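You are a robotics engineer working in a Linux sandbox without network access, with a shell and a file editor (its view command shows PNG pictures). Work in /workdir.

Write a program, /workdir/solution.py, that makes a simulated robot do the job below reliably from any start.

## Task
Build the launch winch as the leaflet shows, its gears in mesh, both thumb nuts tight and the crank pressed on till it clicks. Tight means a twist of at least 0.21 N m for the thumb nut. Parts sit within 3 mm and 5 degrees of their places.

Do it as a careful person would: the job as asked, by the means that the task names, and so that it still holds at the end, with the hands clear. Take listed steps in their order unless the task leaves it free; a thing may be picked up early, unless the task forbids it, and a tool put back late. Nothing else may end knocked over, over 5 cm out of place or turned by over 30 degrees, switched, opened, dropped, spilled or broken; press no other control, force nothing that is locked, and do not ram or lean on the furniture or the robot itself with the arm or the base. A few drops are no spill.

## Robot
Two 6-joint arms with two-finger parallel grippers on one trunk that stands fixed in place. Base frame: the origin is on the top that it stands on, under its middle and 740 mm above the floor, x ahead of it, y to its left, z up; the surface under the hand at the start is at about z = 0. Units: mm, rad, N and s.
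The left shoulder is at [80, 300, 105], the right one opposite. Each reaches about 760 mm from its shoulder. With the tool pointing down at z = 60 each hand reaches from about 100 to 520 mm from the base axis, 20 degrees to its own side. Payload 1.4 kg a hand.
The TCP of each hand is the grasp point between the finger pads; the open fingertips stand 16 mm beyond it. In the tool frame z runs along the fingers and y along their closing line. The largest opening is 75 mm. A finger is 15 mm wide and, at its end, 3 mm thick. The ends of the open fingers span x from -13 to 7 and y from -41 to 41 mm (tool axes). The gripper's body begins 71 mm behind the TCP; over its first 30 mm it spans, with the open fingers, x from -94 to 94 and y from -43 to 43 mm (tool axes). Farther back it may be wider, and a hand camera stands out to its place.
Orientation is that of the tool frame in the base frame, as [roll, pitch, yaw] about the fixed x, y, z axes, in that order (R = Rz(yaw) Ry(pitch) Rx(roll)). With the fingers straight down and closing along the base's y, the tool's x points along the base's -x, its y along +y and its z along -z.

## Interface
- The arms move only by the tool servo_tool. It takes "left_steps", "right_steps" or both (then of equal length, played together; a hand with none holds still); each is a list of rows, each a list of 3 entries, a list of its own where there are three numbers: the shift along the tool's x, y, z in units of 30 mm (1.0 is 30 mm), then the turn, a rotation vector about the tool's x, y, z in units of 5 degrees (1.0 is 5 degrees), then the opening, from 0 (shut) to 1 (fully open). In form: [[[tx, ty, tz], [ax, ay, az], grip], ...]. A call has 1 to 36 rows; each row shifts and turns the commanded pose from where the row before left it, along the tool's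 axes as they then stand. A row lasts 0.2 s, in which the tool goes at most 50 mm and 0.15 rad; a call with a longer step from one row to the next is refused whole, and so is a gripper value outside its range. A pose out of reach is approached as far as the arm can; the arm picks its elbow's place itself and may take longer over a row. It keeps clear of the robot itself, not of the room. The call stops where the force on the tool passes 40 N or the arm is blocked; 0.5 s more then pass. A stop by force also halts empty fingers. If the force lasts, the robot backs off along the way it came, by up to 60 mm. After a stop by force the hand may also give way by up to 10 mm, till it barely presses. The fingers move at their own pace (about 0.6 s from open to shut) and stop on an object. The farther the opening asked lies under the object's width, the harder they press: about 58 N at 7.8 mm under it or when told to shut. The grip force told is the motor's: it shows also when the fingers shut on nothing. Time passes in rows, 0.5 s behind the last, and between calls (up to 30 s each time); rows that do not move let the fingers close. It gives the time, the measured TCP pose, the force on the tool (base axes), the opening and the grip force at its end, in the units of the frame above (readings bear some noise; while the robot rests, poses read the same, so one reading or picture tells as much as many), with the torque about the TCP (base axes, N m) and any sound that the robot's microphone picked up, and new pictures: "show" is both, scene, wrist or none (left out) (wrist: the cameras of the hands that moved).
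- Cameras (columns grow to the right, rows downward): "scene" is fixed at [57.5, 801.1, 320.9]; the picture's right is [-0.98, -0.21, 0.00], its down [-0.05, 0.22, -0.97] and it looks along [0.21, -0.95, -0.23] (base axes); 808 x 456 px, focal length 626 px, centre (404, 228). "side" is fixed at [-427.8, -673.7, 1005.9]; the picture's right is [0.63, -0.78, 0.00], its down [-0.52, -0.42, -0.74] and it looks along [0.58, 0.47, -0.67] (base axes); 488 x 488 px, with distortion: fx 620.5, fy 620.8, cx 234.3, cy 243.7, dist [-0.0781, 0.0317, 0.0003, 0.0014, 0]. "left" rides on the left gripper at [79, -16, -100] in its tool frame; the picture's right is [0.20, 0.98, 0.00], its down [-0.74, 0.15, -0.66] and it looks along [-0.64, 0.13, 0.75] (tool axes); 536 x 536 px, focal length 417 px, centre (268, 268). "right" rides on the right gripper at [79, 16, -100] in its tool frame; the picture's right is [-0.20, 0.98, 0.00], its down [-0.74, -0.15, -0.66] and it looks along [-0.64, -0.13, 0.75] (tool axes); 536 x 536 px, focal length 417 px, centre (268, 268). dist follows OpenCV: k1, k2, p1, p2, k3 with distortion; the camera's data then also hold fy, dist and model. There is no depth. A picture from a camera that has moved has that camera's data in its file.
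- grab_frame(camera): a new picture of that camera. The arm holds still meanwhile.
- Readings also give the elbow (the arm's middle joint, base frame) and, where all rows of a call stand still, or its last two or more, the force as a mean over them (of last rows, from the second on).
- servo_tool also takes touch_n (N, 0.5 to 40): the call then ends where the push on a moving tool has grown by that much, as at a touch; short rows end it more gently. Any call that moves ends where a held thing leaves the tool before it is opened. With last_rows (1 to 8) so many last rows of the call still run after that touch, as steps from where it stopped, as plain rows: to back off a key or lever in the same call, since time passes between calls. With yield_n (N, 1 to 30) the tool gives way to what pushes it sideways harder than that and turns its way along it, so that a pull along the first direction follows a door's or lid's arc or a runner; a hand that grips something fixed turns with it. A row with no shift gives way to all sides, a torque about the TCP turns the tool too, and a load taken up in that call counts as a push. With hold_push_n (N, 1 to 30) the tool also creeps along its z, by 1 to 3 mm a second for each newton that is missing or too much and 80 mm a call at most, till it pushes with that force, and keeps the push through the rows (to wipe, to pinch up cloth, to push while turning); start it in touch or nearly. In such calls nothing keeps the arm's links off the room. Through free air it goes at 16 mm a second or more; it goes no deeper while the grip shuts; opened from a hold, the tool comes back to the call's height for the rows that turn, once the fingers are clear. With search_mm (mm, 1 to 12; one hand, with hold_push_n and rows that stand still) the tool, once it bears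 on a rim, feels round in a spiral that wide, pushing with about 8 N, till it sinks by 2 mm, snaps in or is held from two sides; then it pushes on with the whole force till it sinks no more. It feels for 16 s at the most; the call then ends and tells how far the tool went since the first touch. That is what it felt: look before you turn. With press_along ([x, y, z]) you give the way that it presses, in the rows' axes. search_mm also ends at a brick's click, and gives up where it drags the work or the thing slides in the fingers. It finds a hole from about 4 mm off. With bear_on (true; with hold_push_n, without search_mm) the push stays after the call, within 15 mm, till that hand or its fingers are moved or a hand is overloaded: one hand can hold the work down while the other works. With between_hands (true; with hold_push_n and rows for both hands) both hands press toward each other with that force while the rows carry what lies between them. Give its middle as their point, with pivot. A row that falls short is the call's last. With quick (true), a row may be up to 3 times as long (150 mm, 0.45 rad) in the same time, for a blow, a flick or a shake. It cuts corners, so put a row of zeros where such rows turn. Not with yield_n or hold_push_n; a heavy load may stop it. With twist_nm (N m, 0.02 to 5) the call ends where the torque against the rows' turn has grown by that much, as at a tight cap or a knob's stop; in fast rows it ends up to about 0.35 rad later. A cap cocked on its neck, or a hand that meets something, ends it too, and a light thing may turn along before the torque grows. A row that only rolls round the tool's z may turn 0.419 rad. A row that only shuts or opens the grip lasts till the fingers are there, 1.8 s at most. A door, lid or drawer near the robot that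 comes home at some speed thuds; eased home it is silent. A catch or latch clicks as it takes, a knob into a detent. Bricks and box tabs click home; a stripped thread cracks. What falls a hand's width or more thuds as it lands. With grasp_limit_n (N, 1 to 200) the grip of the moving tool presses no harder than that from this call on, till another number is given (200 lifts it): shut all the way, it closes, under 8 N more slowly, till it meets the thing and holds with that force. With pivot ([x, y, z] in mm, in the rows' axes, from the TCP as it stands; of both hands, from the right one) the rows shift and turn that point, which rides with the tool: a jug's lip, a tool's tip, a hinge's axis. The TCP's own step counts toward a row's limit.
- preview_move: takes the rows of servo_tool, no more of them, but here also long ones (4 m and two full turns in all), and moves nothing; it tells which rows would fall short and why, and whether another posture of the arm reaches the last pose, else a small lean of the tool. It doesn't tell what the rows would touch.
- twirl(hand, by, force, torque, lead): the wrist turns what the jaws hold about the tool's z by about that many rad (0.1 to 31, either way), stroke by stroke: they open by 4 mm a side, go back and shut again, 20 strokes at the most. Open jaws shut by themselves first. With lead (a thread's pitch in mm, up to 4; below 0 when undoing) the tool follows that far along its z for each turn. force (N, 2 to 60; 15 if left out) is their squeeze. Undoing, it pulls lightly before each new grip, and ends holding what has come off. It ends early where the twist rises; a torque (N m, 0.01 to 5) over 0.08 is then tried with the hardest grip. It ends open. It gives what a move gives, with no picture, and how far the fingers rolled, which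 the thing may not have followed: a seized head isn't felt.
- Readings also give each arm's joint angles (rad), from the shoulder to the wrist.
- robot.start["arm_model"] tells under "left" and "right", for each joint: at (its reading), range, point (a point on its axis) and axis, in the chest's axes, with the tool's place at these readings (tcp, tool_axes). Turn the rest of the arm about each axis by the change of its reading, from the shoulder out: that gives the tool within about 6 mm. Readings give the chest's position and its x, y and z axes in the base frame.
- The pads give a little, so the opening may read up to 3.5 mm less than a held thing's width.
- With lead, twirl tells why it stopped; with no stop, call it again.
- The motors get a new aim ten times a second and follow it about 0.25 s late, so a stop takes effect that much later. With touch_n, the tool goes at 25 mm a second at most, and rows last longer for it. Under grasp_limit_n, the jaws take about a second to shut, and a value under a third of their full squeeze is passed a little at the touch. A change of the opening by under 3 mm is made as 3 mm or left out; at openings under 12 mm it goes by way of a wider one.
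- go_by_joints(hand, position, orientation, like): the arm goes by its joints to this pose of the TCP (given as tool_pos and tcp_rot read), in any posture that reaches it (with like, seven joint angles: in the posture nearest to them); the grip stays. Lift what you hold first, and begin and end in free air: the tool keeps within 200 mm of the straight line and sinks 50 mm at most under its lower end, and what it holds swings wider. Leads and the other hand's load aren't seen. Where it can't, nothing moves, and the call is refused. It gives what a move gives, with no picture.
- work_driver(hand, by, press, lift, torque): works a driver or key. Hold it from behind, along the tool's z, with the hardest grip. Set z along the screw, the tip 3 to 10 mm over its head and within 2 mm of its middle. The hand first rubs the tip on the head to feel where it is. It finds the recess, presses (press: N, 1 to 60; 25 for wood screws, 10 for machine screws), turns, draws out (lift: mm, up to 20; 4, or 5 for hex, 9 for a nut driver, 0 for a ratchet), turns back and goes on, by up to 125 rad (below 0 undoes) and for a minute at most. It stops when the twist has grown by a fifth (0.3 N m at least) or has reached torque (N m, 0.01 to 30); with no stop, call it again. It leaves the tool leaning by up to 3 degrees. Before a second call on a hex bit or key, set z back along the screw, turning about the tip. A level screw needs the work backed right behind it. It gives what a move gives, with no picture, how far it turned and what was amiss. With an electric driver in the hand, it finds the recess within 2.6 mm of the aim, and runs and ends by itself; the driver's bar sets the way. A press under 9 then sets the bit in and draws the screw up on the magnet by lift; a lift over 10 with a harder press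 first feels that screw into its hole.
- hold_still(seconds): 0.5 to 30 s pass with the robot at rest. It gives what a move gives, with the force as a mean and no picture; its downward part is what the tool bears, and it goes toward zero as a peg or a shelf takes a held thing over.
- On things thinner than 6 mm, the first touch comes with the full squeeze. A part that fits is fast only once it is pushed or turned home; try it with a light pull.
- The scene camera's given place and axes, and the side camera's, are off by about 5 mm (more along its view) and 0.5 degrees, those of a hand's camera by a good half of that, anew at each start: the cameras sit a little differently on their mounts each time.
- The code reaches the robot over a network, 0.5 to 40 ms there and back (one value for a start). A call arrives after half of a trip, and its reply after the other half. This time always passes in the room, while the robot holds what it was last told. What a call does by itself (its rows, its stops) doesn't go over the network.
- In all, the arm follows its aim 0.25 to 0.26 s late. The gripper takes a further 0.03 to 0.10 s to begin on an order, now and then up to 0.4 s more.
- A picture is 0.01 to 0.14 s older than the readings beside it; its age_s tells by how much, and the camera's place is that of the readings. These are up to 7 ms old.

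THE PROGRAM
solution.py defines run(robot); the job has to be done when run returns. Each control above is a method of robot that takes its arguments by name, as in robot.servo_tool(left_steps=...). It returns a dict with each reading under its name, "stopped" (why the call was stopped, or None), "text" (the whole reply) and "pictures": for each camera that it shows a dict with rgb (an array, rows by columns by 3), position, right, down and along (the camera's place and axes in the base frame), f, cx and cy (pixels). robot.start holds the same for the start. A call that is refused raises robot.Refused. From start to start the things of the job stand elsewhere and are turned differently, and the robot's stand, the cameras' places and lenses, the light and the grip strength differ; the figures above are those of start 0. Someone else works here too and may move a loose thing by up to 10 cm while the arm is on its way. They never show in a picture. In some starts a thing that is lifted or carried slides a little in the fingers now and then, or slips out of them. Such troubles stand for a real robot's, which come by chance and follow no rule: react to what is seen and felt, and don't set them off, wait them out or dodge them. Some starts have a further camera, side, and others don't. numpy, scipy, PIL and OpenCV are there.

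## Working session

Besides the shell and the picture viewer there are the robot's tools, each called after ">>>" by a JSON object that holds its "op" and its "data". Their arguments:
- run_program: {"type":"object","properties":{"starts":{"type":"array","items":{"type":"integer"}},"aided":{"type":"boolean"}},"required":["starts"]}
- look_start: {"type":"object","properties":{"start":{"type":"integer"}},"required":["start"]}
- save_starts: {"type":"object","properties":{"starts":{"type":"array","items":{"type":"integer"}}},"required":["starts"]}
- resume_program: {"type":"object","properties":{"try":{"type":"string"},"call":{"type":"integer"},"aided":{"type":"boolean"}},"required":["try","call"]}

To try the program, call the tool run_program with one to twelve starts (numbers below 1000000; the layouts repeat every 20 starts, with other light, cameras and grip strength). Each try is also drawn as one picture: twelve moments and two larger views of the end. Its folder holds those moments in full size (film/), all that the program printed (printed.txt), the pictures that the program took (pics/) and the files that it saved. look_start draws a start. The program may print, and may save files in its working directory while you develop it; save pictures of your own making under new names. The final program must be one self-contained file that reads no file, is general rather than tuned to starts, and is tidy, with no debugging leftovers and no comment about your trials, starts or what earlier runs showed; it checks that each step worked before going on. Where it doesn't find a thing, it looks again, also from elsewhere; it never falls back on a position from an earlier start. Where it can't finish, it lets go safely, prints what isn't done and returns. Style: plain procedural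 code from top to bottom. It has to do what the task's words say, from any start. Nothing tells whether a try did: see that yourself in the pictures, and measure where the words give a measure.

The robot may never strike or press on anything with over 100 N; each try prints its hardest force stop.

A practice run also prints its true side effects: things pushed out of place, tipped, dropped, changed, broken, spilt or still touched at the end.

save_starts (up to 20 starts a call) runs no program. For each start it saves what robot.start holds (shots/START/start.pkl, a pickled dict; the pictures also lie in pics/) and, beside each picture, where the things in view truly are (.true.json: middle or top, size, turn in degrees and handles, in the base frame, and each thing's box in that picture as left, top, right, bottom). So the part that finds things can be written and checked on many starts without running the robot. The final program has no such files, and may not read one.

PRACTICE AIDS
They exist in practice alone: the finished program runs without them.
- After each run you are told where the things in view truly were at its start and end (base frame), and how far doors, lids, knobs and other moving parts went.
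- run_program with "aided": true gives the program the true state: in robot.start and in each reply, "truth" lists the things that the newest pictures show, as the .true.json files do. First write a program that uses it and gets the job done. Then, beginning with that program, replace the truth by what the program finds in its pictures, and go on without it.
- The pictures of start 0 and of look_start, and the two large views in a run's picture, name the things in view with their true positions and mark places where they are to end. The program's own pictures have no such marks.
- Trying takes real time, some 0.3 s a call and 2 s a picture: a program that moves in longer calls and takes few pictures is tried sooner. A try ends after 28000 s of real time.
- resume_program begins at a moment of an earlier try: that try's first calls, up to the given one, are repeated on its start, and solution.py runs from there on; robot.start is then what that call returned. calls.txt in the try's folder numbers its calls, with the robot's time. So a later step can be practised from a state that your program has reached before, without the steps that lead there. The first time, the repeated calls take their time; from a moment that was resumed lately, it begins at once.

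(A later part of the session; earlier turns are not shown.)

>>> {"op": "run_program", "data": {"starts": [0], "aided": true}}

```text
start 0: the program ran to its end; ended at 26 s after 18 calls; force stops 0; side effects: none; picture: runs/002_start0/film.png
truly, at the start (base frame, mm): steel axle middle [225.0, 190.0, 44.0], turned -90.0 degrees; steel axle middle [225.0, 154.0, 44.0], turned -90.0 degrees; steel axle middle [225.0, 118.0, 44.0], turned -90.0 degrees; pinion shaft middle [226.0, 253.0, 51.0], turned 113.0 degrees; short spacer middle [279.0, -307.0, 14.0], turned 7.0 degrees; double gear middle [438.0, -292.0, 32.0], turned -101.0 degrees; double gear middle [374.0, 253.0, 27.0], turned 85.0 degrees; drum gear middle [300.0, -240.0, 23.0], turned -80.0 degrees; bridge plate middle [408.0, -60.0, 23.0], turned -90.0 degrees; thumb nut middle [355.0, 77.0, 16.0], turned 159.0 degrees; thumb nut middle [407.0, -364.0, 16.0], turned -155.0 degrees; winch crank middle [430.0, 119.0, 19.0], turned -155.0 degrees; duster middle [281.0, 464.0, 18.0], its own corners [[375.0, 516.0, 5.0], [372.0, 429.0, 10.0], [190.0, 457.0, 1.0], [243.0, 550.0, 1.0]], 25% lying open; winch frame middle [285.0, -60.0, 51.0], turned -90.0 degrees; winch board middle [320.0, -60.0, 11.0], turned -90.0 degrees; teal t-shirt middle [293.0, -561.0, 32.0], its own corners (two of the hem, then the upper outer ends) [[214.0, -565.0, 1.0], [286.0, -557.0, 1.0], [342.0, -659.0, 1.0], [238.0, -484.0, 1.0]], the middle of its top edge [377.0, -583.0, 5.0], 21% lying open
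truly, at the end (base frame, mm): steel axle middle [225.0, 190.0, 44.0], turned -90.0 degrees; steel axle middle [225.0, 154.0, 44.0], turned -90.0 degrees; steel axle middle [225.0, 118.0, 44.0], turned -90.0 degrees; pinion shaft middle [226.0, 253.0, 51.0], turned 113.0 degrees; short spacer middle [279.0, -307.0, 14.0], turned 7.0 degrees; double gear middle [438.0, -292.0, 32.0], turned -101.0 degrees; double gear middle [374.0, 253.0, 27.0], turned 85.0 degrees; drum gear middle [300.0, -240.0, 23.0], turned -80.0 degrees; bridge plate middle [408.0, -60.0, 23.0], turned -90.0 degrees; thumb nut middle [355.0, 77.0, 16.0], turned 159.0 degrees; thumb nut middle [407.0, -364.0, 16.0], turned -155.0 degrees; winch crank middle [430.0, 119.0, 19.0], turned -155.0 degrees; winch leaflet middle [589.0, -48.0, 133.0], turned -90.0 degrees; winch board middle [320.0, -60.0, 11.0], turned -90.0 degrees; winch frame middle [285.0, -60.0, 51.0], turned -90.0 degrees; teal t-shirt middle [293.0, -561.0, 32.0], its own corners (two of the hem, then the upper outer ends) [[214.0, -565.0, 1.0], [286.0, -557.0, 1.0], [342.0, -659.0, 1.0], [238.0, -484.0, 1.0]], the middle of its top edge [377.0, -583.0, 5.0], 21% lying open
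s', 'right_tcp_rot', 'right_contact_force', 'right_wrist_torque', 'right_grip_width', 'right_grasp_force', 'right_joint angles', 'right_elbow', "right joints allow a turn about the tool's z of", 'chest position', 'chest axes', 'truth', 'pictures'])
[400, -60, 260] err [ 2.8 -2.4  0.8] [-0.54 -0.28  0.63] None [0.744, 0.082, 0.0, 1.382, 0.895, 2.021, 0.4] [-0.3, -1.3, -0.5] 4.1
[480, 30, 260] err [4.3 1.6 4.8] [ 0.95 -1.52 -0.46] None [0.775, 0.771, 0.0, 0.354, 1.223, 2.054, 0.445] [1.6, 0.1, 0.1] 5.8
[440, 30, 190] err [-2.8 -4.5 -6.7] [-1.86  2.01 -0.26] None [0.84, 0.426, 0.0, 1.227, 0.799, 2.086, 0.503] [2.2, 2.3, 0.0] 7.2
[480, -60, 260] err [ 1.5 -0.8  3.9] [ 1.7  -1.73 -1.42] None [0.613, 0.307, 0.0, 1.127, 0.86, 1.941, 0.342] [1.0, 0.7, -0.7] 8.8
[440, -60, 190] err [-4.7 -2.7 -2.5] [-1.4   1.66  1.52] None [0.672, 0.141, 0.0, 1.597, 0.634, 1.953, 0.342] [2.0, 0.7, -0.1] 10.2
[480, -150, 260] err [2.5 1.3 3.2] [ 1.59 -2.44 -1.8 ] None [0.405, 0.108, 0.0, 1.389, 0.745, 1.791, 0.201] [-0.8, 0.2, -1.3] 11.7
[440, -150, 190] err [-8.3 -2.  -3.5] [-0.53  2.57  1.05] None [0.445, -0.056, 0.0, 1.812, 0.579, 1.784, 0.195] [1.0, 0.4, 0.2] 13.0
[400, -60, 260] err [ 13.8 -16.9  -9.5] [ 1.21 -7.93  0.93] None [0.604, 0.501, 0.0, 0.682, 1.511, 1.777, 0.401] [-1.7, -2.0, -1.0] 14.6
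[330, -60, 220] err [ 79.3 -18.2  25.7] [  3.49 -26.18   0.7 ] None [0.606, 0.497, 0.0, 0.702, 1.524, 1.772, 0.41] [1.6, 1.8, 2.5] 15.3
[330, -60, 160] err [ 76.3 -18.2  83.5] [  6.3  -45.35   0.74] None [0.607, 0.49, 0.0, 0.719, 1.524, 1.77, 0.415] [-1.2, -1.0, -1.0] 16.0
[380, -60, 160] err [ 25.6 -17.8  82.9] [  6.49 -45.03   0.59] None [0.606, 0.49, 0.0, 0.723, 1.524, 1.765, 0.417] [-0.2, -0.4, 1.6] 16.8
[330, -200, 160] err [-4.3  1.  -0.1] [-0.73  0.89 -1.03] None [0.333, 0.237, 0.0, 1.422, 1.499, 1.576, 0.213] [2.2, 0.8, 0.3] 18.7
[330, -300, 120] err [ 1.   1.8 -2.1] [ 0.27  0.38 -0.4 ] None [0.021, 0.168, 0.0, 1.674, 1.307, 1.566, -0.112] [1.3, -0.7, -0.3] 20.2
[330, -300, 120] err [ 1.2  0.  -0.9] [ 0.43 -0.34  0.63] None [0.016, 0.155, 0.0, 1.679, 1.3, 1.564, -0.134] [1.8, 1.0, 1.1] 21.0
[330, 200, 160] err [ 2.4 -0.5 -0.7] [-0.6   0.09 -0.8 ] None [0.323, 0.244, 0.0, 1.415, 1.482, 1.562, 0.169] [1.8, 0.2, 0.6] 22.5
[260, 170, 140] err [-5.5  1.7  1.3] [ 0.36  1.05 -0.11] None [0.513, 0.024, 0.0, 1.74, 1.396, 1.567, 0.37] [1.2, -0.2, 0.6] 23.9
[430, 119, 100] err [ 8.4 -3.3  2.3] [-0.57 -1.95  1.37] None [0.424, 0.789, 0.0, 0.81, 1.506, 1.576, 0.309] [-1.8, 0.7, -0.9] 26.0
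```

```bash
cd /workdir; ls runs/002_start0 runs/002_start0/pics | grep -v json; head -c 3000 runs/002_start0/printed.txt; cat runs/002_start0/calls.txt | head -5 | cut -c1-300
```

```text
runs/002_start0:
calls.txt
film
film.png
pics
printed.txt
solution.py

runs/002_start0/pics:
000_left.png
000_right.png
000_scene.png
000_side.png
001_right.png
002_right.png
003_right.png
005_right.png
006_right.png
007_right.png
008_right.png
010_right.png
011_right.png
012_right.png
013_right.png
014_right.png
016_right.png
017_right.png
018_right.png
019_left.png
021_left.png
022_left.png
['Refused', 'start']
[380, -280, 230] err [-3.2  0.9 -2.3] [0.07 1.3  0.71] None [0.073, -0.056, 0.0, 1.497, 1.199, 1.599, 0.052] [0.7, 0.6, 1.5] 1.8
clock: 1.8
left_tool_pos: [399.5, 296.5, 133.5]
left_tcp_rot: [-3.133, 0.007, -3.135]
left_contact_force: [0.0, -0.1, -0.1]
left_wrist_torque: [-0.01, -0.03, -0.01]
left_grip_width: 75.0
left_grasp_force: 0.1
left_joint angles: [0.005, 0.435, 0.0, 1.258, 1.44, 1.562, 0.01]
left_elbow: [191.0, 299.1, 344.1]
right_tool_pos: [376.8, -279.1, 227.7]
right_tcp_rot: [3.14, 0.501, -3.13]
right_contact_force: [0.7, 0.6, 1.5]
right_wrist_torque: [-0.02, 0.04, 0.03]
right_grip_width: 75.0
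right_grasp_force: 0.0
right_joint angles: [0.073, -0.056, 0.0, 1.497, 1.199, 1.599, 0.052]
right_elbow: [65.1, -299.9, 369.1]
right joints allow a turn about the tool's z of: [2.094, -2.269]
chest position: [-0.1, 0.0, 105.0]
chest axes: [[1.0, 0.0, 0.0], [0.0, 1.0, 0.0], [0.0, 0.0, 1.0]]
dict_keys(['stopped', 'text', 'clock', 'left_tool_pos', 'left_tcp_rot', 'left_contact_force', 'left_wrist_torque', 'left_grip_width', 'left_grasp_force', 'left_joint angles', 'left_elbow', 'right_tool_pos', 'right_tcp_rot', 'right_contact_force', 'right_wrist_torque', 'right_grip_width', 'right_grasp_force', 'right_joint angles', 'right_elbow', "right joints allow a turn about the tool's z of", 'chest position', 'chest axes', 'truth', 'pictures'])
[400, -60, 260] err [ 2.8 -2.4  0.8] [-0.54 -0.28  0.63] None [0.744, 0.082, 0.0, 1.382, 0.895, 2.021, 0.4] [-0.3, -1.3, -0.5] 4.1
[480, 30, 260] err [4.3 1.6 4.8] [ 0.95 -1.52 -0.46] None [0.775, 0.771, 0.0, 0.354, 1.223, 2.054, 0.445] [1.6, 0.1, 0.1] 5.8
[440, 30, 190] err [-2.8 -4.5 -6.7] [-1.86  2.01 -0.26] None [0.84, 0.426, 0.0, 1.227, 0.799, 2.086, 0.503] [2.2, 2.3, 0.0] 7.2
[480, -60, 260] err [ 1.5 -0.8  3.9] [ 1.7  -1.73 -1.42] None [0.613, 0.307, 0.0, 1.127, 0.86, 1.941, 0.342] [1.0, 0.7, -0.7] 8.8
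[440, -60, 190] err [-4.7 -2.7 -2.5] [-1.4   1.66  1.52] None [0.672, 0.141, 0.0, 1.597, 0.634, 1.953, 0.342] [2.0, 0.7, -0.1] 10.2
[480, -150, 260] err [2.5 1.3 3.2] [ 1.59 -2.44 -1.8 ] None [0.405, 0.108, 0.0, 1.389, 0.745, 1.791, 0.201] [-0.8, 0.2, -1.3] 11.7
[440, -150, 190] err [-8.3 -2.  -3.5] [-0.53  2.57  1.05] None [0.445, -0.056, 0.0, 1.812, 0.579, 1.784, 0.195] [1.0, 0.4, 0.2] 13.0
[400, -60, 260] err [ 13.8 -16.9  -9.5] [ 1.21 -7.93  0.93] None [0.604, 0.501, 0.0, 0.682, 1.511, 1.777, 0.401] [-1.7, -2.0, -1.0] 14.6
[330, -60, 220] err [ 79.3 -18.2  25.7] [  3.49 -26.18   0.7 ] None [0.606, 0.497, 0.0, 0.702, 1.524, 1.772, 0.41] [1.6, 1.8, 2.5] 15.3
[330, -60, 160] err [ 76.3 -18.2  83.5] [  6.3  -45.35   0.74] None [0.607, 0.49, 0.0, 0.719, 1.524, 1.77, 0.415] [-1.2, -1.0, -1.0] 16.0
[380, -60, 160] err [ 25.6 -17.8  82.9] [  6.49 -45.03   0.59] None [0.606, 0.49, 0.0, 0.723, 1.524, 1.765, 0.417] [-0.2, -0.4, 1.6] 16.8
[330, -200, 160] err [-4.3  1.  -0.1] [-0.73  0.89 -1.03] None [0.333, 0.237, 0.0, 1.422, 1.499, 1.576, 0.213] [2.2, 0.8, 0.3] 18.7
[330, -300, 120] err [ 1.   1.8 1 1.8 s servo_tool
2 4.1 s servo_tool
3 5.8 s servo_tool
4 7.2 s servo_tool
5 8.8 s servo_tool
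```

View /workdir/runs/002_start0/film.png

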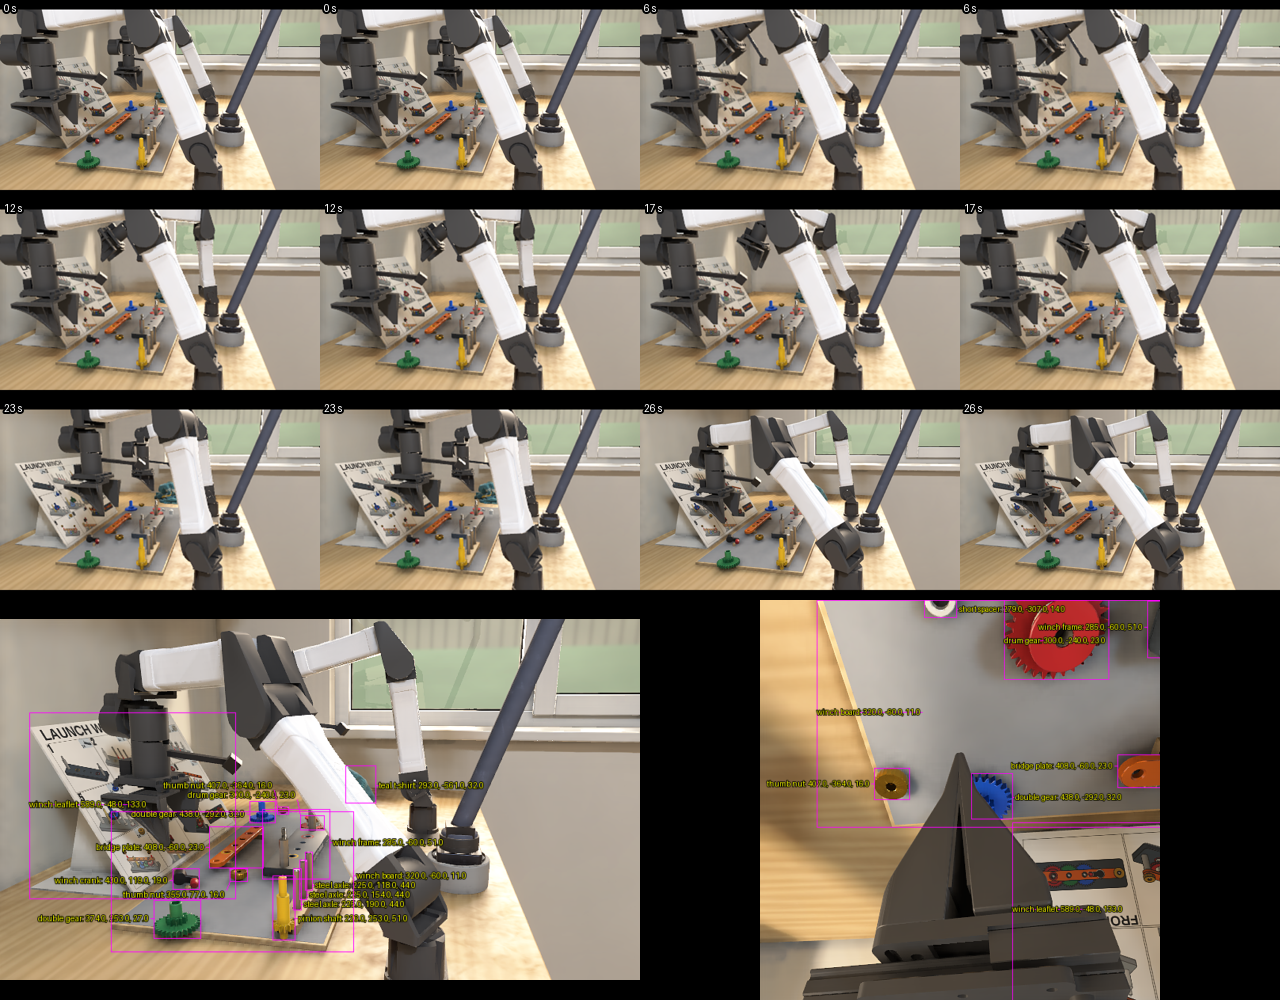

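```bash
cd /workdir; cat > mont.py <<'EOF'
import sys,cv2,numpy as np
# mont.py out cols scale rot files...
out,cols,sc,rot=sys.argv[1],int(sys.argv[2]),float(sys.argv[3]),int(sys.argv[4])
ims=[]
for f in sys.argv[5:]:
    m=cv2.imread(f)
    if rot: m=np.ascontiguousarray(m[::-1,::-1])
    m=cv2.resize(m,None,fx=sc,fy=sc,interpolation=cv2.INTER_CUBIC if sc>1 else cv2.INTER_AREA)
    cv2.putText(m,f.split('/')[-1][:-4],(3,14),0,0.45,(0,255,255),1)
    ims.append(m)
H=max(m.shape[0] for m in ims);W=max(m.shape[1] for m in ims)
ims=[cv2.copyMakeBorder(m,0,H-m.shape[0],0,W-m.shape[1],0) for m in ims]
while len(ims)%cols: ims.append(np.zeros_like(ims[0]))
cv2.imwrite(out,np.vstack([np.hstack(ims[r*cols:r*cols+cols]) for r in range(len(ims)//cols)]))
EOF
P=runs/002_start0/pics; python3 mont.py v/a.png 3 1 1 $P/00[235678]_right.png
```

```text
(no output)
```

View /workdir/v/a.png

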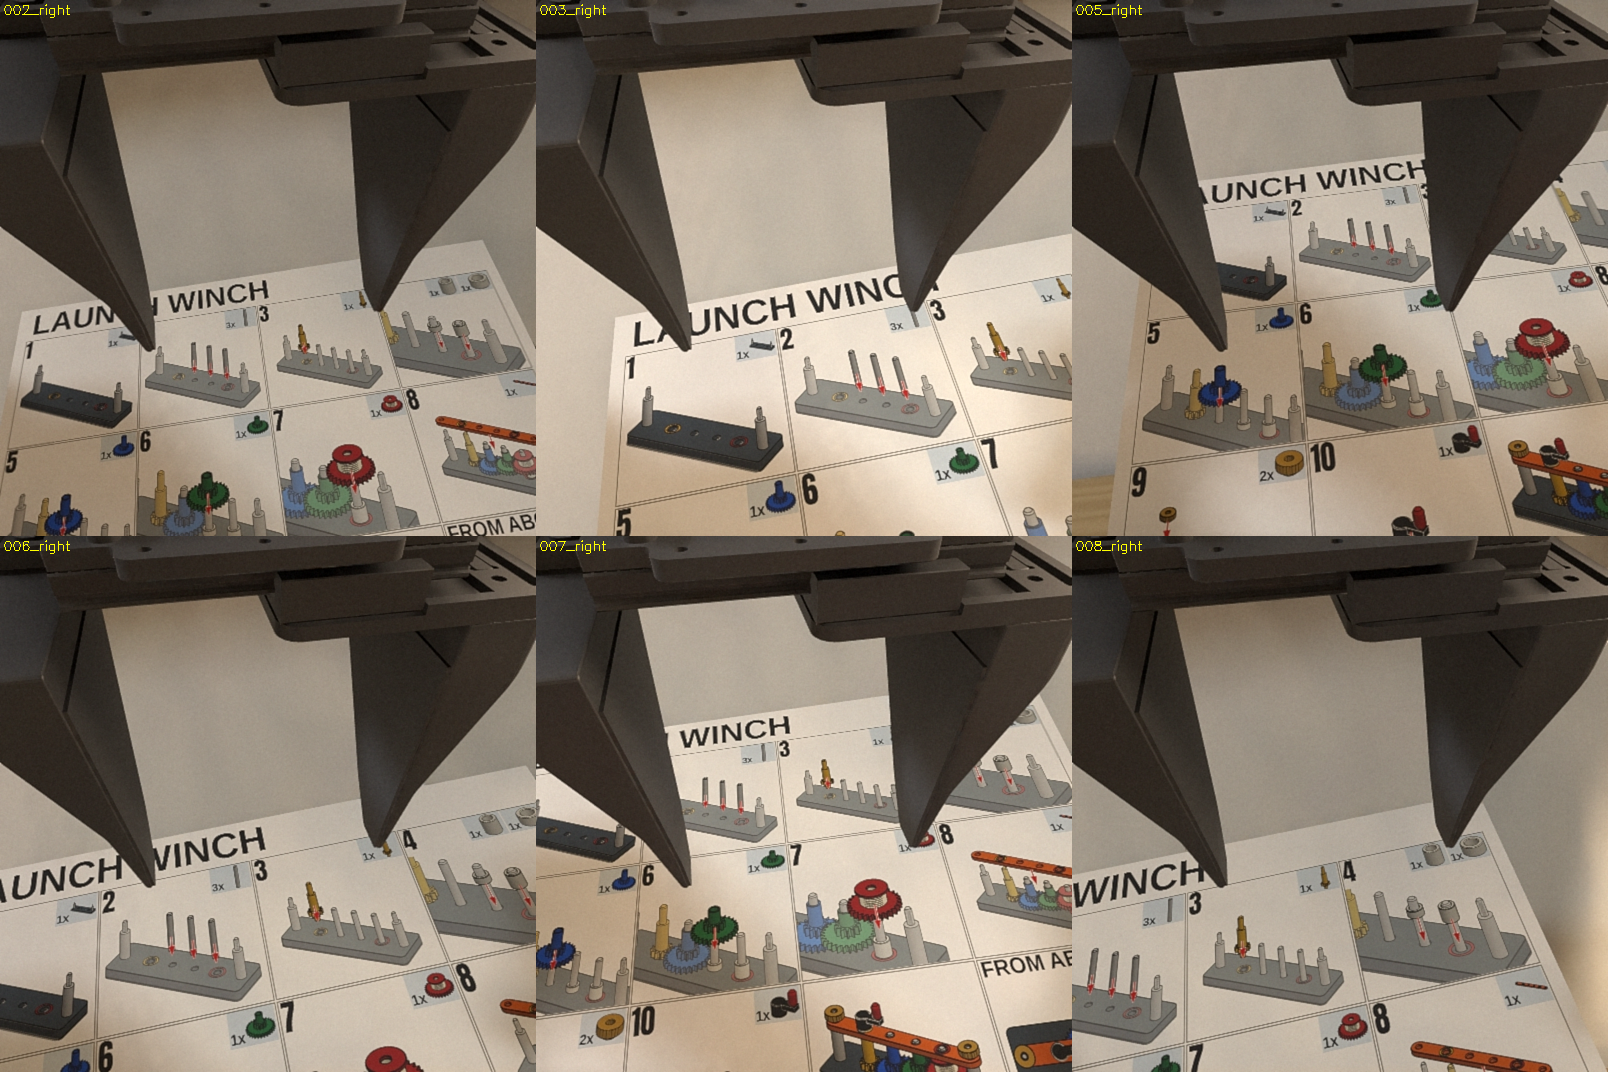

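```bash
cd /workdir; P=runs/002_start0/pics; python3 mont.py v/a.png 3 1 1 $P/01[0167]_right.png $P/019_left.png $P/02[12]_left.png $P/018_right.png $P/001_right.png
```

```text
(no output)
```

View /workdir/v/a.png

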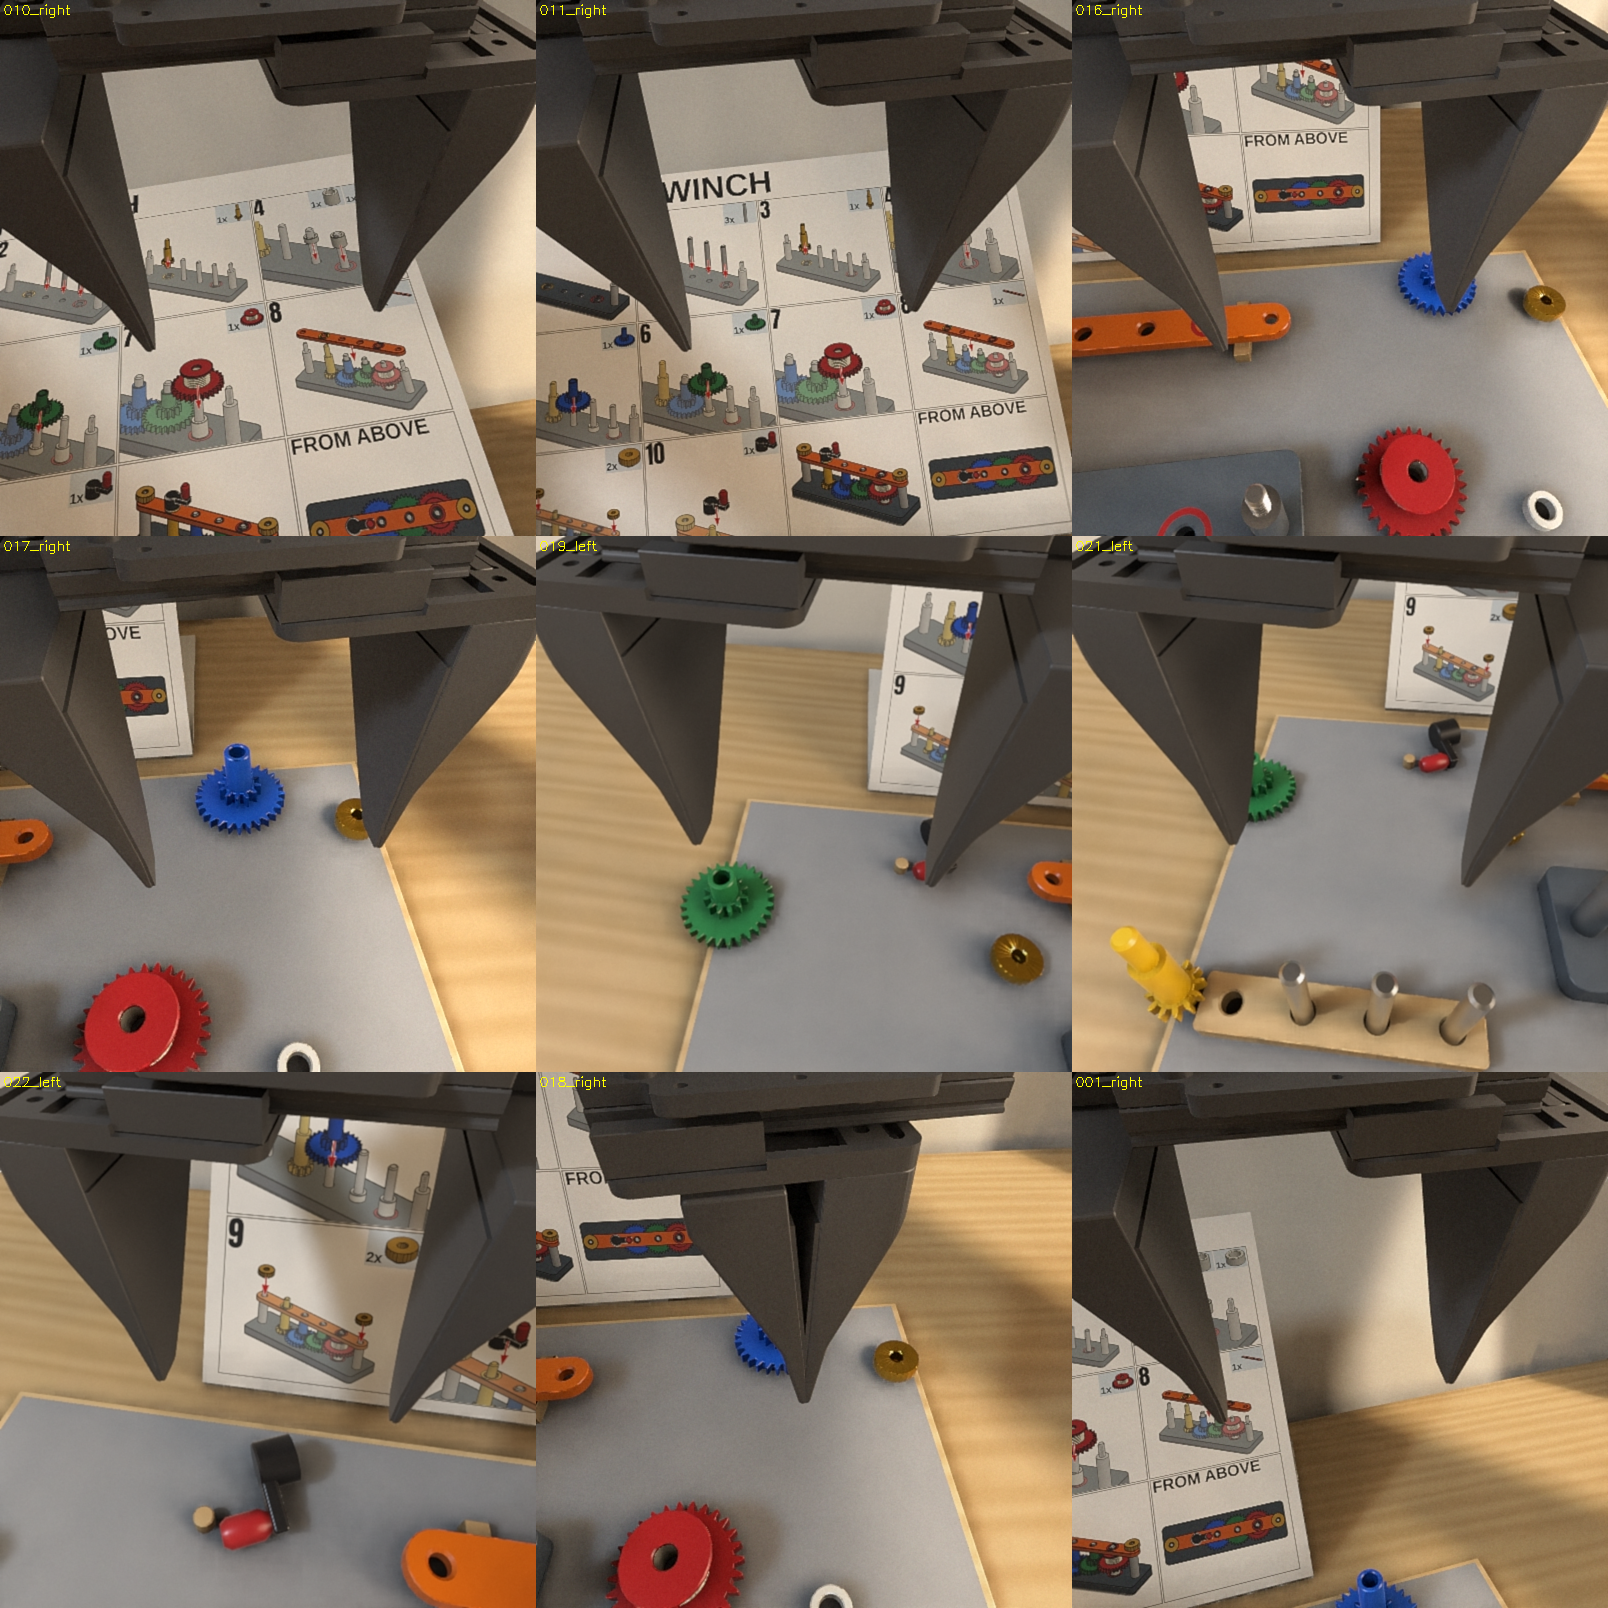

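```bash
cd /workdir
python3 -c "
import json,glob
for i in range(20):
    T={}
    for f in glob.glob(f'shots/{i}/pics/*.true.json'):
        for t in json.load(open(f))['things']:
            T[(t['name'],tuple(t['centre']))]=t
    b=[t for t in T.values() if t['name']=='bridge plate']
    f=[t for t in T.values() if t['name']=='winch frame']
    ax=[t for t in T.values() if t['name']=='steel axle']
    c=(f[0]['centre'][:2] if f else [b[0]['centre'][0]-123,b[0]['centre'][1]])
    s=''
    for k,t in sorted(T.items()):
        n=t['name']
        if n in('winch board','winch frame','winch leaflet') or 'size' not in t: continue
        rel=(int(t['centre'][0]-c[0]),int(t['centre'][1]-c[1]))
        if n=='steel axle' and rel in((-60,178),(-60,214),(-60,250)): continue
        if n=='bridge plate' and rel==(123,0): continue
        nm={'double gear':'G' if t['size'][2]<40 else 'B','drum gear':'R','pinion shaft':'P','short spacer':'s','tall spacer':'t','thumb nut':'n','winch crank':'C'}.get(n,n)
        s+=f\"{nm}{rel[0]},{rel[1]},{int(t['centre'][2])}\"+(f\"/y{int(t['yaw'])}\" if nm=='C' else '')+(f\"/t{t['tilt']}\" if t['tilt'] else '')+' '
    print(i,[int(x) for x in c],s)
"

```

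```text
0 [285, -60] G89,313,27 B153,-232,32 R15,-180,23 P-59,313,51 s-6,-247,14 n70,137,16 n122,-304,16 C145,179,19/y-155/t91 
1 [285, -160] G34,294,27 B79,-297,32 R94,-171,23 P-257,291,42 s-48,-201,14 t-17,-273,18 n-55,-286,16 n-22,169,16 C178,142,19/y121/t91 
2 [285, -160] G31,329,25/t17 B78,-304,32 R149,-217,23 P-106,241,51 s21,-252,14 t-69,-260,18 n0,-304,16 n170,101,16 C52,166,19/y178/t91 
3 [285, -160] G-4,316,27 B54,-314,32 R15,-180,23 P-159,326,42 s-7,-247,14 t-70,-232,18 n-55,-286,16 n70,117,16 C-25,162,19/y-75/t91 
4 [285, -60] G1,253,27 B125,-307,32 R15,-180,23 P-166,281,42 s24,-276,14 t-70,-232,18 n71,4,16 n101,-244,16 C170,200,19/y89/t91 
5 [285, -60] G0,242,27 B68,-259,32 R15,-180,23 P-160,179,42 s-9,-259,14 t-72,-258,18 n71,10,16 n169,-303,16 C140,170,19/y4/t91 
6 [285, 140] G94,270,27 B98,-284,32 R15,-180,23 P-168,344,42 s-70,-178,14 t-57,-214,18 n5,-327,12/t56 n71,29,16 C149,173,19/y123/t91 
7 [285, -260] G87,315,27 B130,-318,32 R95,-216,23 P-123,312,42 s-66,-244,14 t-17,-252,18 n9,-318,16 n168,-74,16 C171,190,19/y149/t91 
8 [285, -160] G78,278,27 B134,-247,32 R-16,-172,23 P-88,316,51 s10,-244,14 t-63,-274,18 n-20,-329,9/t14 n73,31,16 C170,65,19/y-123/t91 
9 [285, -160] B129,-273,32 R-8,-215,23 P-163,285,42 s-70,-178,14 t-70,-232,18 n-30,-289,16 n35,178,16 C148,168,19/y-106/t91 
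10 [235, -60] G17,240,27 B24,-312,32 R63,-169,23 P-212,210,42 s-63,-209,14 t-62,-261,18 n142,-330,9/t14 n164,96,16 C66,125,19/y-51/t91 
11 [285, -10] B54,-331,29/t17 G87,259,27 R71,-196,23 P-112,238,51 s-70,-178,14 t-31,-239,18 n-38,-295,16 n70,60,16 C92,160,19/y-133/t91 
12 [285, -60] G35,274,27 B171,-312,32 R15,-180,23 P-157,250,42 s-56,-198,14 t-44,-160,18 n7,-291,16 n167,55,16 C85,157,19/y-34/t91 
13 [285, -160] G18,264,27 B182,-293,32 R64,-179,23 P-232,247,42 s-46,-232,14 t16,-249,18 n-35,-298,16 n49,150,16 C74,-67,19/y-120/t91 
14 [285, -160] G55,310,27 B89,-294,32 R15,-180,23 P-177,330,42 s-78,-188,14 t-13,-250,18 n-55,-286,16 n-8,173,16 C161,90,19/y-62/t91 
15 [285, -60] G46,232,27 B193,-282,30/t19 R104,-202,23 P-170,196,42 s-36,-243,14 t-73,-202,18 n50,156,16 n63,-286,16 C135,192,29/y-60 
16 [285, -10] G22,319,27 B66,-289,32 R15,-180,23 P-54,330,42 s-43,-186,14 t-29,-238,18 n-70,-357,7 n75,51,16 C176,32,19/y115/t91 
17 [235, -160] G19,282,27 B59,-267,32 R159,-170,23 P-176,254,42 s-65,-231,14 t-9,-279,18 n29,196,16 n164,-283,16 C88,203,19/y169/t91 
18 [285, -10] G55,294,27 B70,-247,32 R160,-165,23 P-162,235,42 s-68,-210,14 t-20,-280,18 n21,167,16 n132,-330,9/t14 C172,-50,19/y80/t91 
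19 [235, -110] G72,269,27 B79,-328,30/t19 R15,-180,23 P-164,236,42 s-70,-178,14 t-52,-220,18 n-22,165,16 n8,-297,16 C99,167,19/y-134/t91 
```

```bash
cd /workdir; cat > solution.py <<'EOF'
import numpy as np, cv2, pickle
from scipy.spatial.transform import Rotation as Rot
DOWN = np.diag([-1., 1., -1.])
def pose(r, h):
    return np.array(r[h+'_tool_pos'], float), Rot.from_euler('xyz', r[h+'_tcp_rot']).as_matrix()
def rows_to(p0, R0, p1, R1, g, step=25., ang=0.1):
    rv = Rot.from_matrix(R0.T @ R1).as_rotvec()
    n = int(max(1, np.ceil(np.linalg.norm(p1-p0)/step), np.ceil(np.linalg.norm(rv)/ang)))
    rows = []
    for i in range(n):
        Ri = R0 @ Rot.from_rotvec(rv*i/n).as_matrix()
        rows.append([(Ri.T @ (p1-p0)/n/30).tolist(), (np.degrees(rv/n)/5).tolist(), g])
    return rows
def ori(yaw=0, pitch=0):
    return Rot.from_euler('z', yaw, degrees=True).as_matrix() @ Rot.from_euler('y', -pitch, degrees=True).as_matrix() @ DOWN
def run(robot):
    r = robot.start
    cmd = {h: pose(r, h) for h in ('left', 'right')}
    h = 'right'
    log = []
    np.set_printoptions(suppress=True, linewidth=200)
    def go(p, R, g=1.0, show='none', extra=0, **kw):
        nonlocal r
        p = np.array(p, float)
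        p0, R0 = cmd[h]
        rows = rows_to(p0, R0, p, R, g) + [[[0,0,0],[0,0,0],g]]*extra
        r = robot.servo_tool(**{h+'_steps': rows}, show=show, **kw)
        cmd[h] = (p, R)
        p1, R1 = pose(r, h)
        log.append((h, p, R, r))
        print(p, 'err', (p1-p).round(1), np.degrees(Rot.from_matrix(R1 @ R.T).as_rotvec()).round(2), r['stopped'], r[h+'_joint angles'], r[h+'_contact_force'], r['clock'])
        return r
    R = ori(30, 0)
    p = np.array([300., -160, 130])
    go(p, R)
    go(p, R)
    go(p, R, extra=10)
    for ax in range(3):
        for s in [1]*5+[-1]*8:
            p[ax] += s*1.0
            go(p.copy(), R)
    for d in ([20,0,0],[0,20,0],[0,0,20],[-20,0,0],[0,-20,0],[0,0,-20]):
        go(p+d, R); go(p, R); go(p, R, extra=5)
    print(robot.preview_move(right_steps=[[[0,0,-5],[0,0,0],1]])['text'])
    pickle.dump((robot.start, log), open('log.pkl', 'wb'))
EOF
```

```text
(no output)
```

>>> {"op": "run_program", "data": {"starts": [0]}}

```text
start 0: the program ran to its end; ended at 53 s after 61 calls; force stops 0; side effects: none; picture: runs/003_start0/film.png
truly, at the start (base frame, mm): steel axle middle [225.0, 190.0, 44.0], turned -90.0 degrees; steel axle middle [225.0, 154.0, 44.0], turned -90.0 degrees; steel axle middle [225.0, 118.0, 44.0], turned -90.0 degrees; pinion shaft middle [226.0, 253.0, 51.0], turned 113.0 degrees; short spacer middle [279.0, -307.0, 14.0], turned 7.0 degrees; double gear middle [438.0, -292.0, 32.0], turned -101.0 degrees; double gear middle [374.0, 253.0, 27.0], turned 85.0 degrees; drum gear middle [300.0, -240.0, 23.0], turned -80.0 degrees; bridge plate middle [408.0, -60.0, 23.0], turned -90.0 degrees; thumb nut middle [355.0, 77.0, 16.0], turned 159.0 degrees; thumb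 nut middle [407.0, -364.0, 16.0], turned -155.0 degrees; winch crank middle [430.0, 119.0, 19.0], turned -155.0 degrees; duster middle [281.0, 464.0, 18.0], its own corners [[375.0, 516.0, 5.0], [372.0, 429.0, 10.0], [190.0, 457.0, 1.0], [243.0, 550.0, 1.0]], 25% lying open; winch frame middle [285.0, -60.0, 51.0], turned -90.0 degrees; winch board middle [320.0, -60.0, 11.0], turned -90.0 degrees; teal t-shirt middle [293.0, -561.0, 32.0], its own corners (two of the hem, then the upper outer ends) [[214.0, -565.0, 1.0], [286.0, -557.0, 1.0], [342.0, -659.0, 1.0], [238.0, -484.0, 1.0]], the middle of its top edge [377.0, -583.0, 5.0], 21% lying open
truly, at the end (base frame, mm): steel axle middle [225.0, 190.0, 44.0], turned -90.0 degrees; steel axle middle [225.0, 154.0, 44.0], turned -90.0 degrees; steel axle middle [225.0, 118.0, 44.0], turned -90.0 degrees; pinion shaft middle [226.0, 253.0, 51.0], turned 113.0 degrees; short spacer middle [279.0, -307.0, 14.0], turned 7.0 degrees; double gear middle [438.0, -292.0, 32.0], turned -101.0 degrees; double gear middle [374.0, 253.0, 27.0], turned 85.0 degrees; drum gear middle [300.0, -240.0, 23.0], turned -80.0 degrees; bridge plate middle [408.0, -60.0, 23.0], turned -90.0 degrees; thumb nut middle [355.0, 77.0, 16.0], turned 159.0 degrees; thumb nut middle [407.0, -364.0, 16.0], turned -155.0 degrees; winch crank middle [430.0, 119.0, 19.0], turned -155.0 degrees; winch frame middle [285.0, -60.0, 51.0], turned -90.0 degrees; winch board middle [320.0, -60.0, 11.0], turned -90.0 degrees; duster middle [281.0, 464.0, 18.0], its own corners [[375.0, 516.0, 5.0], [372.0, 429.0, 10.0], [190.0, 457.0, 1.0], [243.0, 550.0, 1.0]], 25% lying open; winch leaflet middle [589.0, -48.0, 133.0], turned -90.0 degrees
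0.13 0.41 0.69] None [0.52, 0.182, 0.0, 1.62, 1.346, 1.566, -0.016] [1.0, 0.2, 0.7] 35.1
[ 297. -163.  127.] err [ 0.3 -0.3 -0.5] [0.07 0.51 0.57] None [0.522, 0.18, 0.0, 1.623, 1.344, 1.566, -0.012] [0.6, 1.0, 1.6] 36.8
[ 297. -143.  127.] err [-0.4 -1.4 -0.6] [0.22 0.26 0.92] None [0.574, 0.211, 0.0, 1.588, 1.344, 1.566, 0.033] [-1.7, -1.3, -1.1] 37.5
[ 297. -163.  127.] err [-1.   1.3 -0.7] [ 0.19  0.31 -0.8 ] None [0.525, 0.176, 0.0, 1.628, 1.34, 1.566, 0.016] [1.1, 0.4, 0.9] 38.3
[ 297. -163.  127.] err [-1.1  0.7 -0.7] [ 0.14  0.41 -0.52] None [0.524, 0.176, 0.0, 1.63, 1.34, 1.566, 0.009] [1.2, 1.6, 0.8] 40.0
[ 297. -163.  147.] err [ 2.   2.7 -2.8] [ 0.68 -0.54 -0.4 ] None [0.525, 0.176, 0.0, 1.555, 1.398, 1.566, 0.007] [1.1, -0.9, -0.6] 40.7
[ 297. -163.  127.] err [-4.  -1.1  0.7] [-0.21  1.   -0.4 ] None [0.524, 0.175, 0.0, 1.628, 1.358, 1.566, 0.009] [1.4, 0.4, 0.3] 41.4
[ 297. -163.  127.] err [-1.6  0.2 -0.3] [ 0.06  0.43 -0.52] None [0.524, 0.175, 0.0, 1.63, 1.342, 1.566, 0.009] [1.1, 0.5, 1.0] 43.2
[ 277. -163.  127.] err [-0.1  0.4  0.4] [0.13 0.41 0.69] None [0.559, 0.113, 0.0, 1.698, 1.335, 1.566, 0.021] [1.1, 0.3, 0.7] 43.9
[ 297. -163.  127.] err [-2.   2.2  0. ] [ 0.31  0.11 -0.57] None [0.529, 0.169, 0.0, 1.634, 1.337, 1.566, 0.016] [-1.4, -0.8, -1.7] 44.6
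[ 297. -163.  127.] err [-1.3  1.9  0. ] [ 0.34  0.06 -0.4 ] None [0.529, 0.171, 0.0, 1.632, 1.337, 1.566, 0.012] [-1.5, -0.7, -0.3] 46.3
[ 297. -183.  127.] err [-0.1  3.7  0.2] [ 0.18  0.1  -0.86] None [0.475, 0.145, 0.0, 1.662, 1.337, 1.567, -0.033] [2.3, 0.4, 0.9] 47.0
[ 297. -163.  127.] err [0.1 0.1 1.2] [ 0.42 -0.08  0.92] None [0.524, 0.169, 0.0, 1.628, 1.339, 1.566, -0.014] [-0.7, 0.1, -0.2] 47.8
[ 297. -163.  127.] err [0.1 0.6 1.3] [ 0.42 -0.09  0.57] None [0.525, 0.169, 0.0, 1.627, 1.339, 1.566, -0.009] [-2.2, -0.5, -0.3] 49.5
[ 297. -163.  107.] err [-3.8 -2.1  2.4] [-0.07  0.76  0.51] None [0.524, 0.169, 0.0, 1.705, 1.278, 1.566, -0.009] [-0.8, -0.1, 0.4] 50.2
[ 297. -163.  127.] err [ 2.3  1.6 -1. ] [ 0.74 -0.63  0.52] None [0.524, 0.169, 0.0, 1.635, 1.321, 1.566, -0.009] [-0.6, -0.4, -0.4] 51.0
[ 297. -163.  127.] err [0.  0.2 0.7] [ 0.34 -0.07  0.52] None [0.524, 0.169, 0.0, 1.63, 1.337, 1.566, -0.009] [-1.3, -1.1, 0.2] 52.7
right hand would fall short: row 1 (row 1: joint 4 at its end (1 is at the shoulder); short by 102.0 mm and 0.0 rad; no clear posture reaches the last pose from here; it does with the tool turned by [0.262, -0.454, 0.0] rad about the base axes)
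```

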